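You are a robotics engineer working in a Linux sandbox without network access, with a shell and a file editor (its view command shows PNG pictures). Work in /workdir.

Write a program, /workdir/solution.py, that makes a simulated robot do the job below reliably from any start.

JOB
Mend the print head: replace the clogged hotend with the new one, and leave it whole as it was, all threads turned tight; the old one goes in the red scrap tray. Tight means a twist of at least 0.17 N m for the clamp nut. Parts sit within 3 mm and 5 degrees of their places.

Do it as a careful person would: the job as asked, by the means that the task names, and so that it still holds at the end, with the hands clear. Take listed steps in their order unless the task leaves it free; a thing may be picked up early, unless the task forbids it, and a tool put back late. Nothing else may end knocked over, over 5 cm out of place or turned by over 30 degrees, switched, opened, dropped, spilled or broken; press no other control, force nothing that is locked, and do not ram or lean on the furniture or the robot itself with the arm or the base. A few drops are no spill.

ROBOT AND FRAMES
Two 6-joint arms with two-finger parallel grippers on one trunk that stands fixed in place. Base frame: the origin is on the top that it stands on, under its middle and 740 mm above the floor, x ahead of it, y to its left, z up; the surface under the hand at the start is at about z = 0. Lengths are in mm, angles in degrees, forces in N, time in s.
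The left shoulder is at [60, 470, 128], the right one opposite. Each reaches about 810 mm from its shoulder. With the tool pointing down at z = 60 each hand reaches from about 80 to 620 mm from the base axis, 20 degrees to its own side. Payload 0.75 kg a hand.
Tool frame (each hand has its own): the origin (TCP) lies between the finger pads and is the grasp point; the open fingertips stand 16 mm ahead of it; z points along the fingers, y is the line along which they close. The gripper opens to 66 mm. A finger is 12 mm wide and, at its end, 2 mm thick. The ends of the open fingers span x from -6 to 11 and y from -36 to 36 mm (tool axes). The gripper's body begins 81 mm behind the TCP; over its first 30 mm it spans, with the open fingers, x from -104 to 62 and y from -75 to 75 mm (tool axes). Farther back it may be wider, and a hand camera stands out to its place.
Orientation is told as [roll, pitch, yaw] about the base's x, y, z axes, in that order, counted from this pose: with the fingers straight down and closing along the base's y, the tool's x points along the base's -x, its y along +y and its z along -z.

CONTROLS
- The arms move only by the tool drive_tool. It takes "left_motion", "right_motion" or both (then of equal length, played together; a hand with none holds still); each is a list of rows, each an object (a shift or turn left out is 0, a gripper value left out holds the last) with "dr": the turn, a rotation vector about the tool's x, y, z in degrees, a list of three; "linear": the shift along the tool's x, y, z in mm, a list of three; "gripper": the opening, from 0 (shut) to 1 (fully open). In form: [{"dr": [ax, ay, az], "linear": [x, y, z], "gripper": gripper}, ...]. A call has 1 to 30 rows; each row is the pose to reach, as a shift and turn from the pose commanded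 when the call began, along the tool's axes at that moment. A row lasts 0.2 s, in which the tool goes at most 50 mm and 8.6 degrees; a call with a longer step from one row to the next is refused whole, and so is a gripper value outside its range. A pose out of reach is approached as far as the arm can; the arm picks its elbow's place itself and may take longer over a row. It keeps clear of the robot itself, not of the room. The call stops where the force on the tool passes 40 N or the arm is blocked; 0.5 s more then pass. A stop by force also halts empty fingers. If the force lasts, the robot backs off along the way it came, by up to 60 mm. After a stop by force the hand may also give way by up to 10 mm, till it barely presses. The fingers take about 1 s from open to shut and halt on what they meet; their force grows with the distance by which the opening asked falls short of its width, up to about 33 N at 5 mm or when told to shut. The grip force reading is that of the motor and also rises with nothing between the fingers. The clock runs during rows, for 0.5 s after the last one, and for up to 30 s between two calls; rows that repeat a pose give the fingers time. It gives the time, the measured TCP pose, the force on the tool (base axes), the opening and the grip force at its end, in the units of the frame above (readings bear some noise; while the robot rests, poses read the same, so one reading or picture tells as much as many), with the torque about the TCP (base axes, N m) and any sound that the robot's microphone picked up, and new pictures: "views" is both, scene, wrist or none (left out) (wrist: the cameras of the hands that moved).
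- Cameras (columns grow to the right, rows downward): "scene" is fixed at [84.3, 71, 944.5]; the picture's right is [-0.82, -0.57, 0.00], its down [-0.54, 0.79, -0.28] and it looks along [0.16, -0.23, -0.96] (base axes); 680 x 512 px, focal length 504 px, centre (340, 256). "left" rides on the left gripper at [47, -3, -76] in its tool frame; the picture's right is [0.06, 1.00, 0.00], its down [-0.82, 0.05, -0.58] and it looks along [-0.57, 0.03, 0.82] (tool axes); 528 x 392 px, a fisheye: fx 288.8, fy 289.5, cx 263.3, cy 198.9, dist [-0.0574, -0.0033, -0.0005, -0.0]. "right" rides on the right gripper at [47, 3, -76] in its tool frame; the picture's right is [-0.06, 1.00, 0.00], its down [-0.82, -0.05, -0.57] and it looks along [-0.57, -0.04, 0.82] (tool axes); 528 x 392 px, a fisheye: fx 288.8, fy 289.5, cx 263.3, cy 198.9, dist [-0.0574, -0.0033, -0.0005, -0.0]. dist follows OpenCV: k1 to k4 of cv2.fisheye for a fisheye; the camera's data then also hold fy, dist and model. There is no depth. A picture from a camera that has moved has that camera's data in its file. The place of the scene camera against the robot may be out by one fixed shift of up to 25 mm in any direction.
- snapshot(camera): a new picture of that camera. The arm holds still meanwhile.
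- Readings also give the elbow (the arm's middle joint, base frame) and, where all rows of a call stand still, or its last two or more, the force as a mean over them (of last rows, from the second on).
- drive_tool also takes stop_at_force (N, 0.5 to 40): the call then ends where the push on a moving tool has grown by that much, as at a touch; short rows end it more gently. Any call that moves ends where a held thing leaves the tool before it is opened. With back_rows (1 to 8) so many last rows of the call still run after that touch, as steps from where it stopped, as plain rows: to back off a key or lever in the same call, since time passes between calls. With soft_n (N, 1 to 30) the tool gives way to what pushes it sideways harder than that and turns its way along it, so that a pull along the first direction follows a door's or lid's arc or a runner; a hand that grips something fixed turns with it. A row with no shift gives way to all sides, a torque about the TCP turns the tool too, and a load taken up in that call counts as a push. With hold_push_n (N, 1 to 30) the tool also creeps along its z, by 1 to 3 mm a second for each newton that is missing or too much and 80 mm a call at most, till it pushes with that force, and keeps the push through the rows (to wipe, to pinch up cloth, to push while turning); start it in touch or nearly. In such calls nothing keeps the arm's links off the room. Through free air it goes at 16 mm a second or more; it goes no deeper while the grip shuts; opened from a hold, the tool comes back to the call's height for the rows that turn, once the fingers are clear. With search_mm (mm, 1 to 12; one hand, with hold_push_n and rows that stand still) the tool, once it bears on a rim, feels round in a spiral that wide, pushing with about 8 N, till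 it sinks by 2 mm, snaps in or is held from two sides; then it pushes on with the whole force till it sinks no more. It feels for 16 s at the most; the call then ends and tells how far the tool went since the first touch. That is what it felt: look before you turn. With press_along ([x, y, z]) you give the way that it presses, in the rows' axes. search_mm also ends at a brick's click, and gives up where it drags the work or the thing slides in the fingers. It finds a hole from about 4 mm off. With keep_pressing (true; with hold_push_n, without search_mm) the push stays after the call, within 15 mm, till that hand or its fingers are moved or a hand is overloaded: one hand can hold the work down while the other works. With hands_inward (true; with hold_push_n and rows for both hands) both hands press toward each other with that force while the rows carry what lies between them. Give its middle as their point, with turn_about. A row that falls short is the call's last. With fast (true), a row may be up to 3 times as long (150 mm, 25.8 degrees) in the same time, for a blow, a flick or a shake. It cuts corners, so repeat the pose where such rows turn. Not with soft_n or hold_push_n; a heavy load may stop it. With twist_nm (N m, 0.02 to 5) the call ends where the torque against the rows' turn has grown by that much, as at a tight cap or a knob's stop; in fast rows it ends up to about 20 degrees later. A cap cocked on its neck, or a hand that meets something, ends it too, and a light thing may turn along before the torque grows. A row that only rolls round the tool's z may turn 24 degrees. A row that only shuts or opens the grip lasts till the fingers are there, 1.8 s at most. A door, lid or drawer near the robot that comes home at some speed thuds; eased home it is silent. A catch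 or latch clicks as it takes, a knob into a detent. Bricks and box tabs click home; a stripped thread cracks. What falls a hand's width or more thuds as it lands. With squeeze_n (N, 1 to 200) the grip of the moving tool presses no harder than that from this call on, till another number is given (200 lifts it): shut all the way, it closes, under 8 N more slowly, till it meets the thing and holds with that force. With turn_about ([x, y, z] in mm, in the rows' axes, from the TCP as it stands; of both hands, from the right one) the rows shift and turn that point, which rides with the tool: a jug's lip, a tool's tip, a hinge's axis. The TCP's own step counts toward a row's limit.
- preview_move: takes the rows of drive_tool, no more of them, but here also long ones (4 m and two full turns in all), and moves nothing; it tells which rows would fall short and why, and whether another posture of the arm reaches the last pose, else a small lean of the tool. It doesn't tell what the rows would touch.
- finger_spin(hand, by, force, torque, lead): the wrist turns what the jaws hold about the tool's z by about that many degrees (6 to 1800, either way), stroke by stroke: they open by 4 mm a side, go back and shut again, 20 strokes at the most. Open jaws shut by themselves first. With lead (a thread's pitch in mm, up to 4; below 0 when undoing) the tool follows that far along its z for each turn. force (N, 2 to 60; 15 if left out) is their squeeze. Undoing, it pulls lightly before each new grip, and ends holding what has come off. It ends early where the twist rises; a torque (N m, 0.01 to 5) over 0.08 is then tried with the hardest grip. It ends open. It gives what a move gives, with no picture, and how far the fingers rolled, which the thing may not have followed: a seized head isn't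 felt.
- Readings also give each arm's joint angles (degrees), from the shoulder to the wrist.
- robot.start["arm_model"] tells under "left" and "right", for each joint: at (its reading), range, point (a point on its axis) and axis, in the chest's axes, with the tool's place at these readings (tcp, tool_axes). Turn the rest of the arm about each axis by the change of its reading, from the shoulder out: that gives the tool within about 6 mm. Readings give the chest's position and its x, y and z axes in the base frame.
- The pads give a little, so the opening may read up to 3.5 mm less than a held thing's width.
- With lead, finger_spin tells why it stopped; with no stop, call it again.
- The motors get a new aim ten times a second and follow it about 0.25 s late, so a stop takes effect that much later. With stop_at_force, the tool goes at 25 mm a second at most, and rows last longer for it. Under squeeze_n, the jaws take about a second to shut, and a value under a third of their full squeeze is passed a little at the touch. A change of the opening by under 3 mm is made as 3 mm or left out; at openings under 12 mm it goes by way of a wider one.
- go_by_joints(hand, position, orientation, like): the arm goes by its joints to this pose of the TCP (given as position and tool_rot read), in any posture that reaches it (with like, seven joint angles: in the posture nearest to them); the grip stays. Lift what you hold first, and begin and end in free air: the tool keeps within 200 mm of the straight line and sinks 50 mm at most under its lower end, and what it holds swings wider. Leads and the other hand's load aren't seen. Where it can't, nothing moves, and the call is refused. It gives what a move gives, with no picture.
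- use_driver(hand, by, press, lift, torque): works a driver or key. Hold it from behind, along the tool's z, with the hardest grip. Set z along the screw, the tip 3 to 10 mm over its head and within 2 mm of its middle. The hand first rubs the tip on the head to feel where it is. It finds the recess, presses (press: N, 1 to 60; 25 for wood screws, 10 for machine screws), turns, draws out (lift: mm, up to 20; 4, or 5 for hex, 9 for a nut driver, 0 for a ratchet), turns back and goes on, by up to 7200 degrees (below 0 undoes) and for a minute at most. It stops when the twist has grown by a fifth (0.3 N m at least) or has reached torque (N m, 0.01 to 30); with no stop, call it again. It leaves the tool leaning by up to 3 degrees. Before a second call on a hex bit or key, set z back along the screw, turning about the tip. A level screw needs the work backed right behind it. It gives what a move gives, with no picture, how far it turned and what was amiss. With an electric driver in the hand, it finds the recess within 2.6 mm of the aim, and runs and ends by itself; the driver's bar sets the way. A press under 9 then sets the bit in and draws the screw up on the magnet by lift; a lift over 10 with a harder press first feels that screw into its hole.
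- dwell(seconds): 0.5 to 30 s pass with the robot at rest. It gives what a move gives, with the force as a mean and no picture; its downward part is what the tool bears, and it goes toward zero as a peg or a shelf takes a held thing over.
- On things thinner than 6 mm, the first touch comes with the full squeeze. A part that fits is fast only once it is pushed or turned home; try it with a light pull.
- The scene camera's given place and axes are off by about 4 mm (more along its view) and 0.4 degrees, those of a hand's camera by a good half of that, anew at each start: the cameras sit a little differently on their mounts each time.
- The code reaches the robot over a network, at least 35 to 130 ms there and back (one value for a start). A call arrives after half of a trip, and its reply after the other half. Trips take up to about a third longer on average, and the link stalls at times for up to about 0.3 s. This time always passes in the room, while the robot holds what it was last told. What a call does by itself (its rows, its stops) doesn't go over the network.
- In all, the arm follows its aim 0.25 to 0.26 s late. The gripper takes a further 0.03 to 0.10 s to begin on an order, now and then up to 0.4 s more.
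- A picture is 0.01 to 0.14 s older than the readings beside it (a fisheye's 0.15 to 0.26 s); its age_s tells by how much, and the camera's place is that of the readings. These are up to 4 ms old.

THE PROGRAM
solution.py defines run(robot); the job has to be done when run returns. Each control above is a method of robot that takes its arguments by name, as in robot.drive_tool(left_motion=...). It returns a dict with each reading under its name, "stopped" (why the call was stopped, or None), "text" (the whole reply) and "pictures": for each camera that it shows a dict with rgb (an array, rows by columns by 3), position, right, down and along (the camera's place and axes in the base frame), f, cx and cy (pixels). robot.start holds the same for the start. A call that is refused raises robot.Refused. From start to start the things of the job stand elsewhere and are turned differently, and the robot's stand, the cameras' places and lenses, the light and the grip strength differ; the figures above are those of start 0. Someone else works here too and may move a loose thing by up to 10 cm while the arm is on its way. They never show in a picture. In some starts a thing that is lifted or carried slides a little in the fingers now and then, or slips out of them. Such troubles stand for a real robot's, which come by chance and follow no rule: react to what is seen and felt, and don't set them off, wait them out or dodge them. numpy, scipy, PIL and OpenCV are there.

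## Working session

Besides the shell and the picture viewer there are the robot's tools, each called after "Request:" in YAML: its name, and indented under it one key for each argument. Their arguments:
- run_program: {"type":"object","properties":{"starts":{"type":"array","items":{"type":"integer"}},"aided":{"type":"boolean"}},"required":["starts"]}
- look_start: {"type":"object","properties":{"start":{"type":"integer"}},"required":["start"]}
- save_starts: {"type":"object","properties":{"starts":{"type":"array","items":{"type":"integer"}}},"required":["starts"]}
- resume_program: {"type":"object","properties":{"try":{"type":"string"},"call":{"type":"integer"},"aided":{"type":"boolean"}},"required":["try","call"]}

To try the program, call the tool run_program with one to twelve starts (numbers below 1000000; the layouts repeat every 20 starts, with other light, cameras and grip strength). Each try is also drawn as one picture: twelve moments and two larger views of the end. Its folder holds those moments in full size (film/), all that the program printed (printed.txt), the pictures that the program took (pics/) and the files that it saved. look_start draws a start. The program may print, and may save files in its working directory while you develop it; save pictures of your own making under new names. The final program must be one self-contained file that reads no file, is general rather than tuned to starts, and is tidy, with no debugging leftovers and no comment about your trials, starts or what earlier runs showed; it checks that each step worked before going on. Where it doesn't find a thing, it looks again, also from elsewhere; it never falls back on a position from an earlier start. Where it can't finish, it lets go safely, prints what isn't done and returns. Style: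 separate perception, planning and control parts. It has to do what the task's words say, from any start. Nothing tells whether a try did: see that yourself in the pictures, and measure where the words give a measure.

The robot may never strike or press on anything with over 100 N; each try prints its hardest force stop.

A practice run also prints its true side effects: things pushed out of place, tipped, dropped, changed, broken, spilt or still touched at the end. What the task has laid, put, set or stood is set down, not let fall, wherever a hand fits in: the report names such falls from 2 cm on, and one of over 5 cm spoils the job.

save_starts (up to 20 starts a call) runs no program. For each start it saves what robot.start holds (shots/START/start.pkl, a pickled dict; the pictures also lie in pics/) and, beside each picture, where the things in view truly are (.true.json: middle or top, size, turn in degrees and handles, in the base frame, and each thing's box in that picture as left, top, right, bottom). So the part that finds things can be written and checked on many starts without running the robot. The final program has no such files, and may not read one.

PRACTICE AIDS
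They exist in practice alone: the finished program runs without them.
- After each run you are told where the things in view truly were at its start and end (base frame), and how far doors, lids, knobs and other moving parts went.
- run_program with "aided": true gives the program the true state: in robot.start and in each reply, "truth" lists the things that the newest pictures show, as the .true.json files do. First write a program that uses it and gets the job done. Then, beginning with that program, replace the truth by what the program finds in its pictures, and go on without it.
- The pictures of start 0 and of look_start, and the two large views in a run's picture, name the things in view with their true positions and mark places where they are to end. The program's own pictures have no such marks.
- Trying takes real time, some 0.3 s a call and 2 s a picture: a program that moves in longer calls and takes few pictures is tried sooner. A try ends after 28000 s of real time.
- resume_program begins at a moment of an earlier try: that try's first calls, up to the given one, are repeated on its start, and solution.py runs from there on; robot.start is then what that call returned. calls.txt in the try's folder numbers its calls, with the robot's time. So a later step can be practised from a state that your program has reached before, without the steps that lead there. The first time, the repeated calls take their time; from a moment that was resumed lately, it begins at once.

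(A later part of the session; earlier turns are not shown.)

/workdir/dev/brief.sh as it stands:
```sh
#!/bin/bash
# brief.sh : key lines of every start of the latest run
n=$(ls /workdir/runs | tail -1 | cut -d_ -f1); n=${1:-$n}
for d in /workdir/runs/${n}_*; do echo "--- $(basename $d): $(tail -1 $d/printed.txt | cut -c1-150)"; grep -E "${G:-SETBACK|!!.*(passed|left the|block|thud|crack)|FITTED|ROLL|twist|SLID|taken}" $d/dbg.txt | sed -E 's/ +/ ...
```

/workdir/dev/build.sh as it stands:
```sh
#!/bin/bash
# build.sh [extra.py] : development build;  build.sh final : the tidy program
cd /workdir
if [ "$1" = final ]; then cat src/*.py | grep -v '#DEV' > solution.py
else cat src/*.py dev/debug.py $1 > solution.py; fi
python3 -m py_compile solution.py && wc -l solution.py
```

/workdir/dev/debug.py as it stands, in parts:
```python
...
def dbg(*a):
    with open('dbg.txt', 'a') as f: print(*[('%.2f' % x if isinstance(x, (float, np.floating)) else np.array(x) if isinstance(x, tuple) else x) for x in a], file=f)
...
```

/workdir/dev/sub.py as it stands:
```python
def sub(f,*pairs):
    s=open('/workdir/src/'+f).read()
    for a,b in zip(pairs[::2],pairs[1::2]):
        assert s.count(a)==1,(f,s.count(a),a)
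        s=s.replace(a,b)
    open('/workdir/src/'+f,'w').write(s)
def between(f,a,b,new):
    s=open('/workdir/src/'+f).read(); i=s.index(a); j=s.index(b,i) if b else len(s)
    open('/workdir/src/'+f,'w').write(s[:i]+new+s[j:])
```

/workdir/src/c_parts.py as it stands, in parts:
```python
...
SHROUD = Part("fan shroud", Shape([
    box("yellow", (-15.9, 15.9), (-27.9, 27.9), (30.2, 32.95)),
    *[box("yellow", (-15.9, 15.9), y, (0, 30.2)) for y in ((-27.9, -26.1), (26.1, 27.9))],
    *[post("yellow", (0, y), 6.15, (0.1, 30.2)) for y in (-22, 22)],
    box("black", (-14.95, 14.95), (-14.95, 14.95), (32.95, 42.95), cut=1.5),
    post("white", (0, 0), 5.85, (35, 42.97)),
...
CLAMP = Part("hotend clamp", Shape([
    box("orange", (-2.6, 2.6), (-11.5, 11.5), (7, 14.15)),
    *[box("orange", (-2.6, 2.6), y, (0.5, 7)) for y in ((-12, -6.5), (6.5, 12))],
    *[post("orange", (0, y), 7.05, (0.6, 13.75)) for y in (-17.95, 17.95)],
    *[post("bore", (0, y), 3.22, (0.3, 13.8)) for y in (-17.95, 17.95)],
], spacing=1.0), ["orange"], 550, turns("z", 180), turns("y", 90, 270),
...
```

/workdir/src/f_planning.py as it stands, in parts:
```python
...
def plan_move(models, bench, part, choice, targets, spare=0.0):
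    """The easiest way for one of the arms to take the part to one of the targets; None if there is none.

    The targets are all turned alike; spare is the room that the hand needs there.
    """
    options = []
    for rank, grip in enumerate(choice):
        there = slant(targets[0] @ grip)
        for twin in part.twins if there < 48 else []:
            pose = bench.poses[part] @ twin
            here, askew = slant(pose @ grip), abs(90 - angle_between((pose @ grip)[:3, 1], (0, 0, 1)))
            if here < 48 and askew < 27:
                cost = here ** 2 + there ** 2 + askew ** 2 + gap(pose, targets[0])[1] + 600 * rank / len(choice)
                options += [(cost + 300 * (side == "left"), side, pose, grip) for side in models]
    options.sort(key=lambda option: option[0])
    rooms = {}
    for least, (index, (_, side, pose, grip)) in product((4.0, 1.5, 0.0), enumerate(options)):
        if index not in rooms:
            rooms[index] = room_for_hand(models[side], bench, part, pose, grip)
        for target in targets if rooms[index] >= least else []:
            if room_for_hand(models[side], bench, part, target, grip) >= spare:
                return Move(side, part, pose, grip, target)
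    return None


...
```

Request:
resume_program:
  try: "031_start231"
  call: 614
  aided: true

```text
start 231: the program ran to its end; ended at 887 s after 70 calls; force stops 0; side effects: none; picture: runs/034_start231/film.png
truly, at the start (base frame, mm): new hotend middle [192.0, 22.0, 13.0], turned 45.0 degrees; hotend clamp middle [290.0, -55.0, 38.0], turned -90.0 degrees; clamp nut middle [290.0, -73.0, 52.0], turned -90.0 degrees; fan shroud middle [259.0, -55.0, 37.0], turned -90.0 degrees; clogged hotend middle [265.0, -55.0, 31.0], turned -90.0 degrees; red scrap tray top [280.0, -245.0, 13.0], turned -90.0 degrees; print head carriage middle [297.0, -55.0, 30.0], turned -90.0 degrees; repair kit board middle [320.0, -55.0, 8.0], turned -90.0 degrees; red scrap tray middle [280.0, -245.0, 20.0], turned -90.0 degrees; print head leaflet middle [557.0, -259.0, 133.0], turned -87.0 degrees; yellow towel middle [375.0, 439.0, 25.0], its own corners [[405.0, 539.0, 8.0], [305.0, 458.0, 1.0], [349.0, 318.0, 3.0], [424.0, 486.0, 15.0]], 20% lying open
truly, at the end (base frame, mm): new hotend middle [265.0, -53.0, 31.0], turned -90.0 degrees; hotend clamp middle [290.0, -54.0, 38.0], turned -90.0 degrees; clamp nut middle [290.0, -72.0, 52.0], turned 42.0 degrees; fan shroud middle [259.0, -54.0, 37.0], turned -90.0 degrees; clogged hotend middle [281.0, -239.0, 24.0], turned -90.0 degrees; red scrap tray top [280.0, -243.0, 13.0], turned -90.0 degrees; print head carriage middle [298.0, -54.0, 30.0], turned -90.0 degrees; repair kit board middle [320.0, -53.0, 8.0], turned -90.0 degrees; red scrap tray middle [280.0, -243.0, 20.0], turned -90.0 degrees; yellow towel middle [375.0, 439.0, 25.0], its own corners [[405.0, 539.0, 8.0],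 [305.0, 458.0, 1.0], [349.0, 318.0, 3.0], [424.0, 486.0, 15.0]], 20% lying open; print head leaflet middle [557.0, -259.0, 133.0], turned -87.0 degrees
```

```bash
cd /workdir && grep -E "ROLL|END|LATER" runs/034_start231/dbg.txt | sed -E 's/ +/ /g' | cut -c1-200
```

```text
ROLL -24.76 [('new h', [265.0, -53.0, 31.0], -91.0, 27), ('print', [298.0, -53.0, 30.0], -90.0, 0)]
ROLL 10.32 [('new h', [265.0, -53.0, 31.0], -91.0, 9), ('print', [297.0, -54.0, 30.0], -90.0, 0)]
ROLL 1.11 [('new h', [265.0, -53.0, 31.0], -90.0, 0), ('print', [298.0, -54.0, 30.0], -90.0, 0)]
ROLL 0.72 [('new h', [265.0, -53.0, 31.0], -90.0, 0), ('print', [298.0, -54.0, 30.0], -90.0, 0)]
END True [('new h', [265.0, -53.0, 31.0], -90.0, 0), ('print', [298.0, -54.0, 30.0], -90.0, 0)]
LATER [('new h', [265.0, -53.0, 31.0], -90.0, 0), ('print', [298.0, -54.0, 30.0], -90.0, 0)]
```

```bash
cd /workdir && dev/build.sh
```

```text
2017 solution.py
```

Request:
run_program:
  starts: [144,300,322,343,365,386,407,429,452,474,496,519]

```text
start 144: the program ran to its end; ended at 768 s after 590 calls; force stops 0; side effects: none; picture: runs/035_start144/film.png
truly, at the start (base frame, mm): new hotend middle [194.0, 54.0, 20.0], turned -68.0 degrees; hotend clamp middle [240.0, -105.0, 38.0], turned -90.0 degrees; clamp nut middle [240.0, -123.0, 52.0], turned -90.0 degrees; fan shroud middle [209.0, -105.0, 37.0], turned -90.0 degrees; clogged hotend middle [215.0, -105.0, 31.0], turned -90.0 degrees; red scrap tray top [230.0, -295.0, 13.0], turned -90.0 degrees; yellow towel middle [325.0, 389.0, 25.0], its own corners [[355.0, 489.0, 8.0], [255.0, 408.0, 1.0], [299.0, 268.0, 3.0], [374.0, 436.0, 15.0]], 20% lying open; red scrap tray middle [230.0, -295.0, 20.0], turned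 -90.0 degrees; print head leaflet middle [528.0, -240.0, 133.0], turned -87.0 degrees; print head carriage middle [247.0, -105.0, 30.0], turned -90.0 degrees; repair kit board middle [270.0, -105.0, 8.0], turned -90.0 degrees
truly, at the end (base frame, mm): new hotend middle [215.0, -105.0, 31.0], turned -88.0 degrees; hotend clamp middle [240.0, -104.0, 38.0], turned -90.0 degrees; clamp nut middle [240.0, -122.0, 52.0], turned 23.0 degrees; fan shroud middle [209.0, -104.0, 37.0], turned -90.0 degrees; clogged hotend middle [233.0, -297.0, 24.0], turned -89.0 degrees; red scrap tray top [230.0, -294.0, 13.0], turned -90.0 degrees; yellow towel middle [325.0, 389.0, 25.0], its own corners [[355.0, 489.0, 8.0], [255.0, 408.0, 1.0], [299.0, 268.0, 3.0], [374.0, 436.0, 15.0]], 20% lying open; red scrap tray middle [230.0, -294.0, 20.0], turned -90.0 degrees; print head leaflet middle [528.0, -240.0, 133.0], turned -87.0 degrees; print head carriage middle [248.0, -104.0, 30.0], turned -90.0 degrees; repair kit board middle [270.0, -104.0, 8.0], turned -90.0 degrees
The print head is mended.

start 300: the program ran to its end; ended at 840 s after 675 calls; force stops 0; side effects: none; picture: runs/035_start300/film.png
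truly, at the start (base frame, mm): new hotend middle [177.0, 72.0, 11.0], turned -19.0 degrees; hotend clamp middle [290.0, -55.0, 38.0], turned -90.0 degrees; clamp nut middle [290.0, -73.0, 52.0], turned -90.0 degrees; fan shroud middle [259.0, -55.0, 37.0], turned -90.0 degrees; clogged hotend middle [265.0, -55.0, 31.0], turned -90.0 degrees; red scrap tray top [280.0, -245.0, 13.0], turned -90.0 degrees; red scrap tray middle [280.0, -245.0, 20.0], turned -90.0 degrees; print head carriage middle [297.0, -55.0, 30.0], turned -90.0 degrees; repair kit board middle [320.0, -55.0, 8.0], turned -90.0 degrees; print head leaflet middle [564.0, -241.0, 133.0], turned -95.0 degrees; yellow towel middle [375.0, 439.0, 25.0], its own corners [[405.0, 539.0, 8.0], [305.0, 458.0, 1.0], [349.0, 318.0, 3.0], [424.0, 486.0, 15.0]], 20% lying open
truly, at the end (base frame, mm): new hotend middle [265.0, -54.0, 31.0], turned -82.0 degrees; hotend clamp middle [290.0, -55.0, 38.0], turned 91.0 degrees; clamp nut middle [290.0, -73.0, 52.0], turned 33.0 degrees; fan shroud middle [259.0, -55.0, 37.0], turned -90.0 degrees; clogged hotend middle [280.0, -243.0, 24.0], turned -90.0 degrees; red scrap tray top [280.0, -244.0, 13.0], turned -90.0 degrees; yellow towel middle [375.0, 439.0, 25.0], its own corners [[405.0, 539.0, 8.0], [305.0, 458.0, 1.0], [349.0, 318.0, 3.0], [424.0, 486.0, 15.0]], 20% lying open; red scrap tray middle [280.0, -244.0, 20.0], turned -90.0 degrees; print head leaflet middle [564.0, -241.0, 133.0], turned -95.0 degrees
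The print head is mended.

start 322: the program ran to its end; ended at 933 s after 612 calls; force stops 0; side effects: none; picture: runs/035_start322/film.png
truly, at the start (base frame, mm): new hotend middle [266.0, 31.0, 20.0], turned 84.0 degrees; hotend clamp middle [290.0, -55.0, 38.0], turned -90.0 degrees; clamp nut middle [290.0, -73.0, 52.0], turned -90.0 degrees; fan shroud middle [259.0, -55.0, 37.0], turned -90.0 degrees; clogged hotend middle [265.0, -55.0, 31.0], turned -90.0 degrees; red scrap tray top [280.0, -245.0, 13.0], turned -90.0 degrees; print head carriage middle [297.0, -55.0, 30.0], turned -90.0 degrees; repair kit board middle [320.0, -55.0, 8.0], turned -90.0 degrees; red scrap tray middle [280.0, -245.0, 20.0], turned -90.0 degrees; yellow towel middle [375.0, 439.0, 25.0], its own corners [[405.0, 539.0, 8.0], [305.0, 458.0, 1.0], [349.0, 318.0, 3.0], [424.0, 486.0, 15.0]], 20% lying open; print head leaflet middle [594.0, -223.0, 133.0], turned -83.0 degrees
truly, at the end (base frame, mm): new hotend middle [264.0, -55.0, 31.0], turned 89.0 degrees; hotend clamp middle [289.0, -55.0, 38.0], turned -90.0 degrees; clamp nut middle [289.0, -74.0, 52.0], turned 50.0 degrees; fan shroud middle [258.0, -56.0, 37.0], turned -90.0 degrees; clogged hotend middle [281.0, -249.0, 24.0], turned -90.0 degrees; red scrap tray top [279.0, -245.0, 13.0], turned -90.0 degrees; yellow towel middle [375.0, 439.0, 25.0], its own corners [[405.0, 539.0, 8.0], [305.0, 458.0, 1.0], [349.0, 318.0, 3.0], [424.0, 486.0, 15.0]], 20% lying open; red scrap tray middle [279.0, -245.0, 20.0], turned -90.0 degrees; print head leaflet middle [594.0, -223.0, 133.0], turned -83.0 degrees
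Setback: the clamp nut is not where it was expected.
Setback: no hand can get at the clamp nut.
Setback: no hand can get at the clamp nut.
Setback: the clamp nut is not where it was expected.
The print head is mended.

start 343: the program ran to its end; ended at 824 s after 645 calls; force stops 0; side effects: none; picture: runs/035_start343/film.png
truly, at the start (base frame, mm): new hotend middle [147.0, -16.0, 14.0], turned 95.0 degrees; hotend clamp middle [240.0, -105.0, 38.0], turned -90.0 degrees; clamp nut middle [240.0, -123.0, 52.0], turned -90.0 degrees; fan shroud middle [209.0, -105.0, 37.0], turned -90.0 degrees; clogged hotend middle [215.0, -105.0, 31.0], turned -90.0 degrees; red scrap tray top [230.0, -295.0, 13.0], turned -90.0 degrees; yellow towel middle [325.0, 389.0, 25.0], its own corners [[355.0, 489.0, 8.0], [255.0, 408.0, 1.0], [299.0, 268.0, 3.0], [374.0, 436.0, 15.0]], 20% lying open; print head leaflet middle [551.0, -250.0, 133.0], turned -90.0 degrees; red scrap tray middle [230.0, -295.0, 20.0], turned -90.0 degrees; print head carriage middle [247.0, -105.0, 30.0], turned -90.0 degrees; repair kit board middle [270.0, -105.0, 8.0], turned -90.0 degrees
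truly, at the end (base frame, mm): new hotend middle [215.0, -105.0, 31.0], turned -89.0 degrees; hotend clamp middle [240.0, -105.0, 38.0], turned -90.0 degrees; clamp nut middle [240.0, -123.0, 52.0], turned 19.0 degrees; fan shroud middle [209.0, -105.0, 37.0], turned -90.0 degrees; clogged hotend middle [232.0, -297.0, 24.0], turned -90.0 degrees; red scrap tray top [230.0, -294.0, 13.0], turned -90.0 degrees; yellow towel middle [325.0, 389.0, 25.0], its own corners [[355.0, 489.0, 8.0], [255.0, 408.0, 1.0], [299.0, 268.0, 3.0], [374.0, 436.0, 15.0]], 20% lying open; red scrap tray middle [230.0, -294.0, 20.0], turned -90.0 degrees; print head leaflet middle [551.0, -250.0, 133.0], turned -90.0 degrees; print head carriage middle [247.0, -105.0, 30.0], turned -90.0 degrees; repair kit board middle [270.0, -104.0, 8.0], turned -90.0 degrees
The print head is mended.

start 365: the program ran to its end; ended at 768 s after 588 calls; force stops 0; side effects: none; picture: runs/035_start365/film.png
truly, at the start (base frame, mm): new hotend middle [195.0, 39.0, 20.0], turned -135.0 degrees; hotend clamp middle [240.0, -55.0, 38.0], turned -90.0 degrees; clamp nut middle [240.0, -73.0, 52.0], turned -90.0 degrees; fan shroud middle [209.0, -55.0, 37.0], turned -90.0 degrees; clogged hotend middle [215.0, -55.0, 31.0], turned -90.0 degrees; red scrap tray top [230.0, -245.0, 13.0], turned -90.0 degrees; print head leaflet middle [517.0, -216.0, 133.0], turned -85.0 degrees; print head carriage middle [247.0, -55.0, 30.0], turned -90.0 degrees; repair kit board middle [270.0, -55.0, 8.0], turned -90.0 degrees; red scrap tray middle [230.0, -245.0, 20.0], turned -90.0 degrees; yellow towel middle [325.0, 439.0, 25.0], its own corners [[355.0, 539.0, 8.0],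 [255.0, 458.0, 1.0], [299.0, 318.0, 3.0], [374.0, 486.0, 15.0]], 20% lying open
truly, at the end (base frame, mm): new hotend middle [213.0, -56.0, 31.0], turned -89.0 degrees; hotend clamp middle [238.0, -56.0, 38.0], turned -90.0 degrees; clamp nut middle [238.0, -74.0, 52.0], turned 55.0 degrees; fan shroud middle [207.0, -56.0, 37.0], turned -90.0 degrees; clogged hotend middle [229.0, -243.0, 24.0], turned -90.0 degrees; red scrap tray top [229.0, -246.0, 13.0], turned -90.0 degrees; yellow towel middle [325.0, 439.0, 25.0], its own corners [[355.0, 539.0, 8.0], [255.0, 458.0, 1.0], [299.0, 318.0, 3.0], [374.0, 486.0, 15.0]], 20% lying open; red scrap tray middle [229.0, -246.0, 20.0], turned -90.0 degrees; print head leaflet middle [517.0, -216.0, 133.0], turned -85.0 degrees
Setback: the right arm was stopped: stopped in row 1 (right hand): the held thing left the tool; the commanded pose is now the measured one.
The print head is mended.

start 386: the program ran to its end; ended at 810 s after 598 calls; force stops 0; side effects: none; picture: runs/035_start386/film.png
truly, at the start (base frame, mm): new hotend middle [130.0, 21.0, 20.0], turned -100.0 degrees; hotend clamp middle [190.0, -55.0, 38.0], turned -90.0 degrees; clamp nut middle [190.0, -73.0, 52.0], turned -90.0 degrees; fan shroud middle [159.0, -55.0, 37.0], turned -90.0 degrees; clogged hotend middle [165.0, -55.0, 31.0], turned -90.0 degrees; red scrap tray top [180.0, -245.0, 13.0], turned -90.0 degrees; yellow towel middle [275.0, 439.0, 25.0], its own corners [[305.0, 539.0, 8.0], [205.0, 458.0, 1.0], [249.0, 318.0, 3.0], [324.0, 486.0, 15.0]], 20% lying open; print head leaflet middle [480.0, -173.0, 133.0], turned -81.0 degrees; red scrap tray middle [180.0, -245.0, 20.0], turned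 -90.0 degrees; print head carriage middle [197.0, -55.0, 30.0], turned -90.0 degrees; repair kit board middle [220.0, -55.0, 8.0], turned -90.0 degrees
truly, at the end (base frame, mm): new hotend middle [165.0, -53.0, 31.0], turned -91.0 degrees; hotend clamp middle [190.0, -53.0, 38.0], turned -90.0 degrees; clamp nut middle [191.0, -71.0, 52.0], turned 39.0 degrees; fan shroud middle [160.0, -53.0, 37.0], turned -91.0 degrees; clogged hotend middle [181.0, -242.0, 24.0], turned -89.0 degrees; red scrap tray top [180.0, -243.0, 13.0], turned -90.0 degrees; yellow towel middle [275.0, 439.0, 25.0], its own corners [[305.0, 539.0, 8.0], [205.0, 458.0, 1.0], [249.0, 318.0, 3.0], [324.0, 486.0, 15.0]], 20% lying open; red scrap tray middle [180.0, -243.0, 20.0], turned -90.0 degrees; print head leaflet middle [480.0, -173.0, 133.0], turned -81.0 degrees
The print head is mended.

start 407: the program ran to its end; ended at 757 s after 581 calls; force stops 0; side effects: none; picture: runs/035_start407/film.png
truly, at the start (base frame, mm): new hotend middle [224.0, -18.0, 20.0], turned -56.0 degrees; hotend clamp middle [240.0, -105.0, 38.0], turned -90.0 degrees; clamp nut middle [240.0, -123.0, 52.0], turned -90.0 degrees; fan shroud middle [209.0, -105.0, 37.0], turned -90.0 degrees; clogged hotend middle [215.0, -105.0, 31.0], turned -90.0 degrees; red scrap tray top [230.0, -295.0, 13.0], turned -90.0 degrees; yellow towel middle [325.0, 389.0, 25.0], its own corners [[355.0, 489.0, 8.0], [255.0, 408.0, 1.0], [299.0, 268.0, 3.0], [374.0, 436.0, 15.0]], 20% lying open; red scrap tray middle [230.0, -295.0, 20.0], turned -90.0 degrees; print head leaflet middle [544.0, -219.0, 133.0], turned -87.0 degrees; print head carriage middle [247.0, -105.0, 30.0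], turned -90.0 degrees; repair kit board middle [270.0, -105.0, 8.0], turned -90.0 degrees
truly, at the end (base frame, mm): new hotend middle [215.0, -104.0, 31.0], turned -90.0 degrees; hotend clamp middle [240.0, -105.0, 38.0], turned -90.0 degrees; clamp nut middle [239.0, -123.0, 52.0], turned 52.0 degrees; fan shroud middle [208.0, -105.0, 37.0], turned -90.0 degrees; clogged hotend middle [230.0, -296.0, 24.0], turned -90.0 degrees; red scrap tray top [229.0, -295.0, 13.0], turned -90.0 degrees; yellow towel middle [325.0, 389.0, 25.0], its own corners [[355.0, 489.0, 8.0], [255.0, 408.0, 1.0], [299.0, 268.0, 3.0], [374.0, 436.0, 15.0]], 20% lying open; red scrap tray middle [229.0, -295.0, 20.0], turned -90.0 degrees; print head leaflet middle [544.0, -219.0, 133.0], turned -87.0 degrees; print head carriage middle [247.0, -105.0, 30.0], turned -90.0 degrees; repair kit board middle [270.0, -105.0, 8.0], turned -90.0 degrees
The print head is mended.

start 429: the program ran to its end; ended at 923 s after 689 calls; force stops 0; side effects: none; picture: runs/035_start429/film.png
truly, at the start (base frame, mm): new hotend middle [189.0, 210.0, 20.0], turned -33.0 degrees; hotend clamp middle [240.0, -5.0, 38.0], turned -90.0 degrees; clamp nut middle [240.0, -23.0, 52.0], turned -90.0 degrees; fan shroud middle [209.0, -5.0, 37.0], turned -90.0 degrees; clogged hotend middle [215.0, -5.0, 31.0], turned -90.0 degrees; red scrap tray top [230.0, -195.0, 13.0], turned -90.0 degrees; print head leaflet middle [493.0, -216.0, 133.0], turned -90.0 degrees; red scrap tray middle [230.0, -195.0, 20.0], turned -90.0 degrees; print head carriage middle [247.0, -5.0, 30.0], turned -90.0 degrees; repair kit board middle [270.0, -5.0, 8.0], turned -90.0 degrees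; yellow towel middle [325.0, 489.0, 25.0], its own corners [[355.0, 589.0, 8.0], [255.0, 508.0, 1.0], [299.0, 368.0, 3.0], [374.0, 536.0, 15.0]], 20% lying open
truly, at the end (base frame, mm): new hotend middle [218.0, 4.0, 31.0], turned 89.0 degrees; hotend clamp middle [243.0, 4.0, 38.0], turned -91.0 degrees; clamp nut middle [243.0, -14.0, 52.0], turned 38.0 degrees; fan shroud middle [212.0, 4.0, 37.0], turned -90.0 degrees; clogged hotend middle [234.0, -184.0, 24.0], turned -91.0 degrees; red scrap tray top [232.0, -186.0, 13.0], turned -90.0 degrees; yellow towel middle [325.0, 489.0, 25.0], its own corners [[355.0, 589.0, 8.0], [255.0, 508.0, 1.0], [299.0, 368.0, 3.0], [374.0, 536.0, 15.0]], 20% lying open; red scrap tray middle [232.0, -186.0, 20.0], turned -90.0 degrees; print head leaflet middle [493.0, -216.0, 133.0], turned -90.0 degrees
The print head is mended.

start 452: the program ran to its end; ended at 959 s after 672 calls; force stops 0; side effects: none; picture: runs/035_start452/film.png
truly, at the start (base frame, mm): new hotend middle [198.0, 102.0, 11.0], turned -1.0 degrees; hotend clamp middle [290.0, -55.0, 38.0], turned -90.0 degrees; clamp nut middle [290.0, -73.0, 52.0], turned -90.0 degrees; fan shroud middle [259.0, -55.0, 37.0], turned -90.0 degrees; clogged hotend middle [265.0, -55.0, 31.0], turned -90.0 degrees; red scrap tray top [280.0, -245.0, 13.0], turned -90.0 degrees; print head carriage middle [297.0, -55.0, 30.0], turned -90.0 degrees; red scrap tray middle [280.0, -245.0, 20.0], turned -90.0 degrees; repair kit board middle [320.0, -55.0, 8.0], turned -90.0 degrees; print head leaflet middle [550.0, -257.0, 133.0], turned -90.0 degrees; yellow towel middle [375.0, 439.0, 25.0], its own corners [[405.0, 539.0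, 8.0], [305.0, 458.0, 1.0], [349.0, 318.0, 3.0], [424.0, 486.0, 15.0]], 20% lying open
truly, at the end (base frame, mm): new hotend middle [264.0, -56.0, 31.0], turned 92.0 degrees; hotend clamp middle [289.0, -56.0, 38.0], turned -90.0 degrees; clamp nut middle [289.0, -74.0, 52.0], turned 50.0 degrees; fan shroud middle [258.0, -56.0, 37.0], turned -90.0 degrees; clogged hotend middle [279.0, -243.0, 24.0], turned -90.0 degrees; red scrap tray top [279.0, -247.0, 13.0], turned -90.0 degrees; yellow towel middle [375.0, 439.0, 25.0], its own corners [[405.0, 539.0, 8.0], [305.0, 458.0, 1.0], [349.0, 318.0, 3.0], [424.0, 486.0, 15.0]], 20% lying open; red scrap tray middle [279.0, -247.0, 20.0], turned -90.0 degrees; print head leaflet middle [550.0, -257.0, 133.0], turned -90.0 degrees
Setback: the left hand met something.
Setback: the right arm was stopped: stopped in row 1 (right hand): the held thing left the tool; the commanded pose is now the measured one.
The print head is mended.

start 474: the program ran to its end; ended at 745 s after 556 calls; force stops 0; side effects: none; picture: runs/035_start474/film.png
truly, at the start (base frame, mm): new hotend middle [217.0, 94.0, 24.0], turned -85.0 degrees; hotend clamp middle [240.0, -105.0, 38.0], turned -90.0 degrees; clamp nut middle [240.0, -123.0, 52.0], turned -90.0 degrees; fan shroud middle [209.0, -105.0, 37.0], turned -90.0 degrees; clogged hotend middle [215.0, -105.0, 31.0], turned -90.0 degrees; red scrap tray top [230.0, -295.0, 13.0], turned -90.0 degrees; yellow towel middle [325.0, 389.0, 25.0], its own corners [[355.0, 489.0, 8.0], [255.0, 408.0, 1.0], [299.0, 268.0, 3.0], [374.0, 436.0, 15.0]], 20% lying open; red scrap tray middle [230.0, -295.0, 20.0], turned -90.0 degrees; print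 head leaflet middle [546.0, -222.0, 133.0], turned -86.0 degrees; print head carriage middle [247.0, -105.0, 30.0], turned -90.0 degrees; repair kit board middle [270.0, -105.0, 8.0], turned -90.0 degrees
truly, at the end (base frame, mm): new hotend middle [214.0, -101.0, 31.0], turned -91.0 degrees; hotend clamp middle [240.0, -101.0, 38.0], turned -90.0 degrees; clamp nut middle [240.0, -118.0, 52.0], turned 54.0 degrees; fan shroud middle [209.0, -100.0, 37.0], turned -90.0 degrees; clogged hotend middle [231.0, -286.0, 24.0], turned -90.0 degrees; red scrap tray top [230.0, -290.0, 13.0], turned -90.0 degrees; yellow towel middle [325.0, 389.0, 25.0], its own corners [[355.0, 489.0, 8.0], [255.0, 408.0, 1.0], [299.0, 268.0, 3.0], [374.0, 436.0, 15.0]], 20% lying open; red scrap tray middle [230.0, -290.0, 20.0], turned -90.0 degrees; print head leaflet middle [546.0, -222.0, 133.0], turned -86.0 degrees; print head carriage middle [247.0, -100.0, 30.0], turned -90.0 degrees; repair kit board middle [270.0, -100.0, 8.0], turned -90.0 degrees
The print head is mended.

start 496: the program ran to its end; ended at 933 s after 661 calls; force stops 0; side effects: none; picture: runs/035_start496/film.png
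truly, at the start (base frame, mm): new hotend middle [137.0, 99.0, 20.0], turned 155.0 degrees; hotend clamp middle [190.0, -55.0, 38.0], turned -90.0 degrees; clamp nut middle [190.0, -73.0, 52.0], turned -90.0 degrees; fan shroud middle [159.0, -55.0, 37.0], turned -90.0 degrees; clogged hotend middle [165.0, -55.0, 31.0], turned -90.0 degrees; red scrap tray top [180.0, -245.0, 13.0], turned -90.0 degrees; print head leaflet middle [455.0, -247.0, 133.0], turned -87.0 degrees; print head carriage middle [197.0, -55.0, 30.0], turned -90.0 degrees; repair kit board middle [220.0, -55.0, 8.0], turned -90.0 degrees; red scrap tray middle [180.0, -245.0, 20.0], turned -90.0 degrees
truly, at the end (base frame, mm): new hotend middle [164.0, -56.0, 31.0], turned -90.0 degrees; hotend clamp middle [189.0, -55.0, 38.0], turned -91.0 degrees; clamp nut middle [190.0, -73.0, 52.0], turned 30.0 degrees; fan shroud middle [159.0, -55.0, 37.0], turned -90.0 degrees; clogged hotend middle [181.0, -240.0, 24.0], turned -90.0 degrees; red scrap tray top [180.0, -244.0, 13.0], turned -90.0 degrees; yellow towel middle [275.0, 439.0, 25.0], its own corners [[305.0, 539.0, 8.0], [205.0, 458.0, 1.0], [249.0, 318.0, 3.0], [324.0, 486.0, 15.0]], 20% lying open; red scrap tray middle [180.0, -244.0, 20.0], turned -90.0 degrees; print head leaflet middle [455.0, -247.0, 133.0], turned -87.0 degrees
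The print head is mended.

start 519: the program ran to its end; ended at 790 s after 615 calls; force stops 0; side effects: none; picture: runs/035_start519/film.png
truly, at the start (base frame, mm): new hotend middle [85.0, 30.0, 11.0], turned 6.0 degrees; hotend clamp middle [240.0, -105.0, 38.0], turned -90.0 degrees; clamp nut middle [240.0, -123.0, 52.0], turned -90.0 degrees; fan shroud middle [209.0, -105.0, 37.0], turned -90.0 degrees; clogged hotend middle [215.0, -105.0, 31.0], turned -90.0 degrees; red scrap tray top [230.0, -295.0, 13.0], turned -90.0 degrees; yellow towel middle [325.0, 389.0, 25.0], its own corners [[355.0, 489.0, 8.0], [255.0, 408.0, 1.0], [299.0, 268.0, 3.0], [374.0, 436.0, 15.0]], 20% lying open; red scrap tray middle [230.0, -295.0, 20.0], turned -90.0 degrees; print head leaflet middle [549.0, -210.0, 133.0], turned -85.0 degrees; print head carriage middle [247.0, -105.0, 30.0], turned -90.0 degrees; repair kit board middle [270.0, -105.0, 8.0], turned -90.0 degrees
truly, at the end (base frame, mm): new hotend middle [215.0, -107.0, 31.0], turned -90.0 degrees; hotend clamp middle [239.0, -108.0, 38.0], turned -90.0 degrees; clamp nut middle [239.0, -125.0, 52.0], turned 46.0 degrees; fan shroud middle [208.0, -107.0, 37.0], turned -90.0 degrees; clogged hotend middle [230.0, -300.0, 24.0], turned -89.0 degrees; red scrap tray top [229.0, -297.0, 13.0], turned -90.0 degrees; yellow towel middle [325.0, 389.0, 25.0], its own corners [[355.0, 489.0, 8.0], [255.0, 408.0, 1.0], [299.0, 268.0, 3.0], [374.0, 436.0, 15.0]], 20% lying open; red scrap tray middle [229.0, -297.0, 20.0], turned -90.0 degrees; print head leaflet middle [549.0, -210.0, 133.0], turned -85.0 degrees; print head carriage middle [247.0, -107.0, 30.0], turned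 -90.0 degrees; repair kit board middle [269.0, -107.0, 8.0], turned -90.0 degrees
The print head is mended.
```

```bash
cd /workdir && G='SETBACK|!!.*(passed|left the|block|thud|crack)|ROLL|twist|SLID|taken' W=150 dev/brief.sh
```

```text
--- 035_start144: The print head is mended.
 SLID 0.38 0.45 [0.06 -1.15 0.4 1.37 -2.9 -7.66]
 twist 50.05 45.63 [0. 0.07 0.13 0.13 0.21 0.19 0.24 0.2 0.3 0.27] [0.3 -2.2 5.4]
ROLL 9.29 
ROLL -2.13 
ROLL -1.21 
--- 035_start300: The print head is mended.
 twist 45.29 41.87 [0. 0.08 0.2 0.19 0.21 0.24 0.24 0.28 0.3] [-0.6 -0.7 6.7]
ROLL 8.91 
ROLL -0.08 
ROLL -0.71 
--- 035_start322: The print head is mended.
SETBACK the clamp nut is not where it was expected
SETBACK no hand can get at the clamp nut
SETBACK no hand can get at the clamp nut
SETBACK the clamp nut is not where it was expected
 twist 55.78 52.12 [0. 0.11 0.23 0.22 0.26 0.23 0.22 0.12 0.05 0.16 0.17 0.19 0.19 0.23 0.25 0.26] [1.5 3.6 6.4]
ROLL 9.29 
ROLL 2.15 
ROLL 0.85 
--- 035_start343: The print head is mended.
 twist 47.47 43.21 [0. 0.07 0.17 0.18 0.18 0.24 0.25 0.24 0.29 0.32] [0.5 -1.3 2.6]
ROLL 12.73 
ROLL -1.74 
ROLL -2.44 
--- 035_start365: The print head is mended.
 SLID 0.34 0.38 [-0.54 -0.84 0.44 1.66 -1.53 -11.49]
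!! 374.70 None stopped in row 1 (right hand): the held thing left the tool; the commanded pose is now the measured one
SETBACK the right arm was stopped: stopped in row 1 (right hand): the held thing left the tool; the commanded pose is now the measured one
 twist 51.51 48.03 [0. 0.06 0.14 0.17 0.22 0.21 0.22 0.25 0.21 0.26 0.26 0.3] [-1.3 0.2 7.]
ROLL 6.81 
ROLL 0.88 
ROLL 1.72 
--- 035_start386: The print head is mended.
 twist 39.10 35.11 [0. 0. 0.17 0.26 0.24 0.33] [1.4 1.2 -0.6]
ROLL -9.74 
ROLL 1.44 
ROLL 1.48 
--- 035_start407: The print head is mended.
 SLID None 0.27 [-0.55 0.14 0.88 4.39 -0.53 15.67]
 twist 50.52 47.03 [0. 0.03 0.15 0.2 0.17 0.25 0.15 0.16 0.05 0.17 0.18 0.17 0.27 0.28] [0.8 2.4 5.1]
ROLL -7.21 
ROLL 0.20 
ROLL 1.27 
--- 035_start429: The print head is mended.
 SLID 0.30 0.37 [-1.05 1.1 1.54 0.29 -0.06 14.05]
 twist 50.70 47.45 [0. 0.13 0.13 0.18 0.2 0.21 0.25 0.27 0.26 0.31] [-0.8 -1.1 2.4]
ROLL -43.90 
ROLL -15.85 
ROLL 8.48 
ROLL -0.17 
ROLL 1.27 
--- 035_start452: The print head is mended.
SETBACK the left hand met something
!! 527.20 None stopped in row 1 (right hand): the held thing left the tool; the commanded pose is now the measured one
SETBACK the right arm was stopped: stopped in row 1 (right hand): the held thing left the tool; the commanded pose is now the measured one
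 twist 53.72 49.97 [0. 0.08 0.12 0.18 0.1 0.08 0.11 0.16 0.16 0.18 0.2 0.22 0.22 0.23 0.29 0.34] [0.1 -2. 8.9]
ROLL -8.10 
ROLL 0.30 
ROLL -1.00 
--- 035_start474: The print head is mended.
 twist 35.97 31.88 [0. 0.02 0.2 0.21 0.28 0.3] [0.5 -0.5 5.5]
ROLL 9.34 
ROLL 0.32 
ROLL 0.02 
--- 035_start496: The print head is mended.
 twist 48.39 45.06 [0. 0.13 0.13 0.16 0.2 0.16 0.19 0.15 0.2 0.21 0.25 0.28 0.27] [2. 2.9 5.8]
ROLL -7.86 
ROLL -0.42 
ROLL -0.05 
--- 035_start519: The print head is mended.
 SLID 0.35 0.41 [0.2 1.05 0.68 10.83 0.35 -1.48]
 twist 34.78 30.85 [0. 0.11 0.15 0.19 0.24 0.24 0.22 0.32] [0.3 -1.1 6.2]
ROLL 27.82 
ROLL -10.92 
ROLL -1.30 
ROLL 0.42 
```

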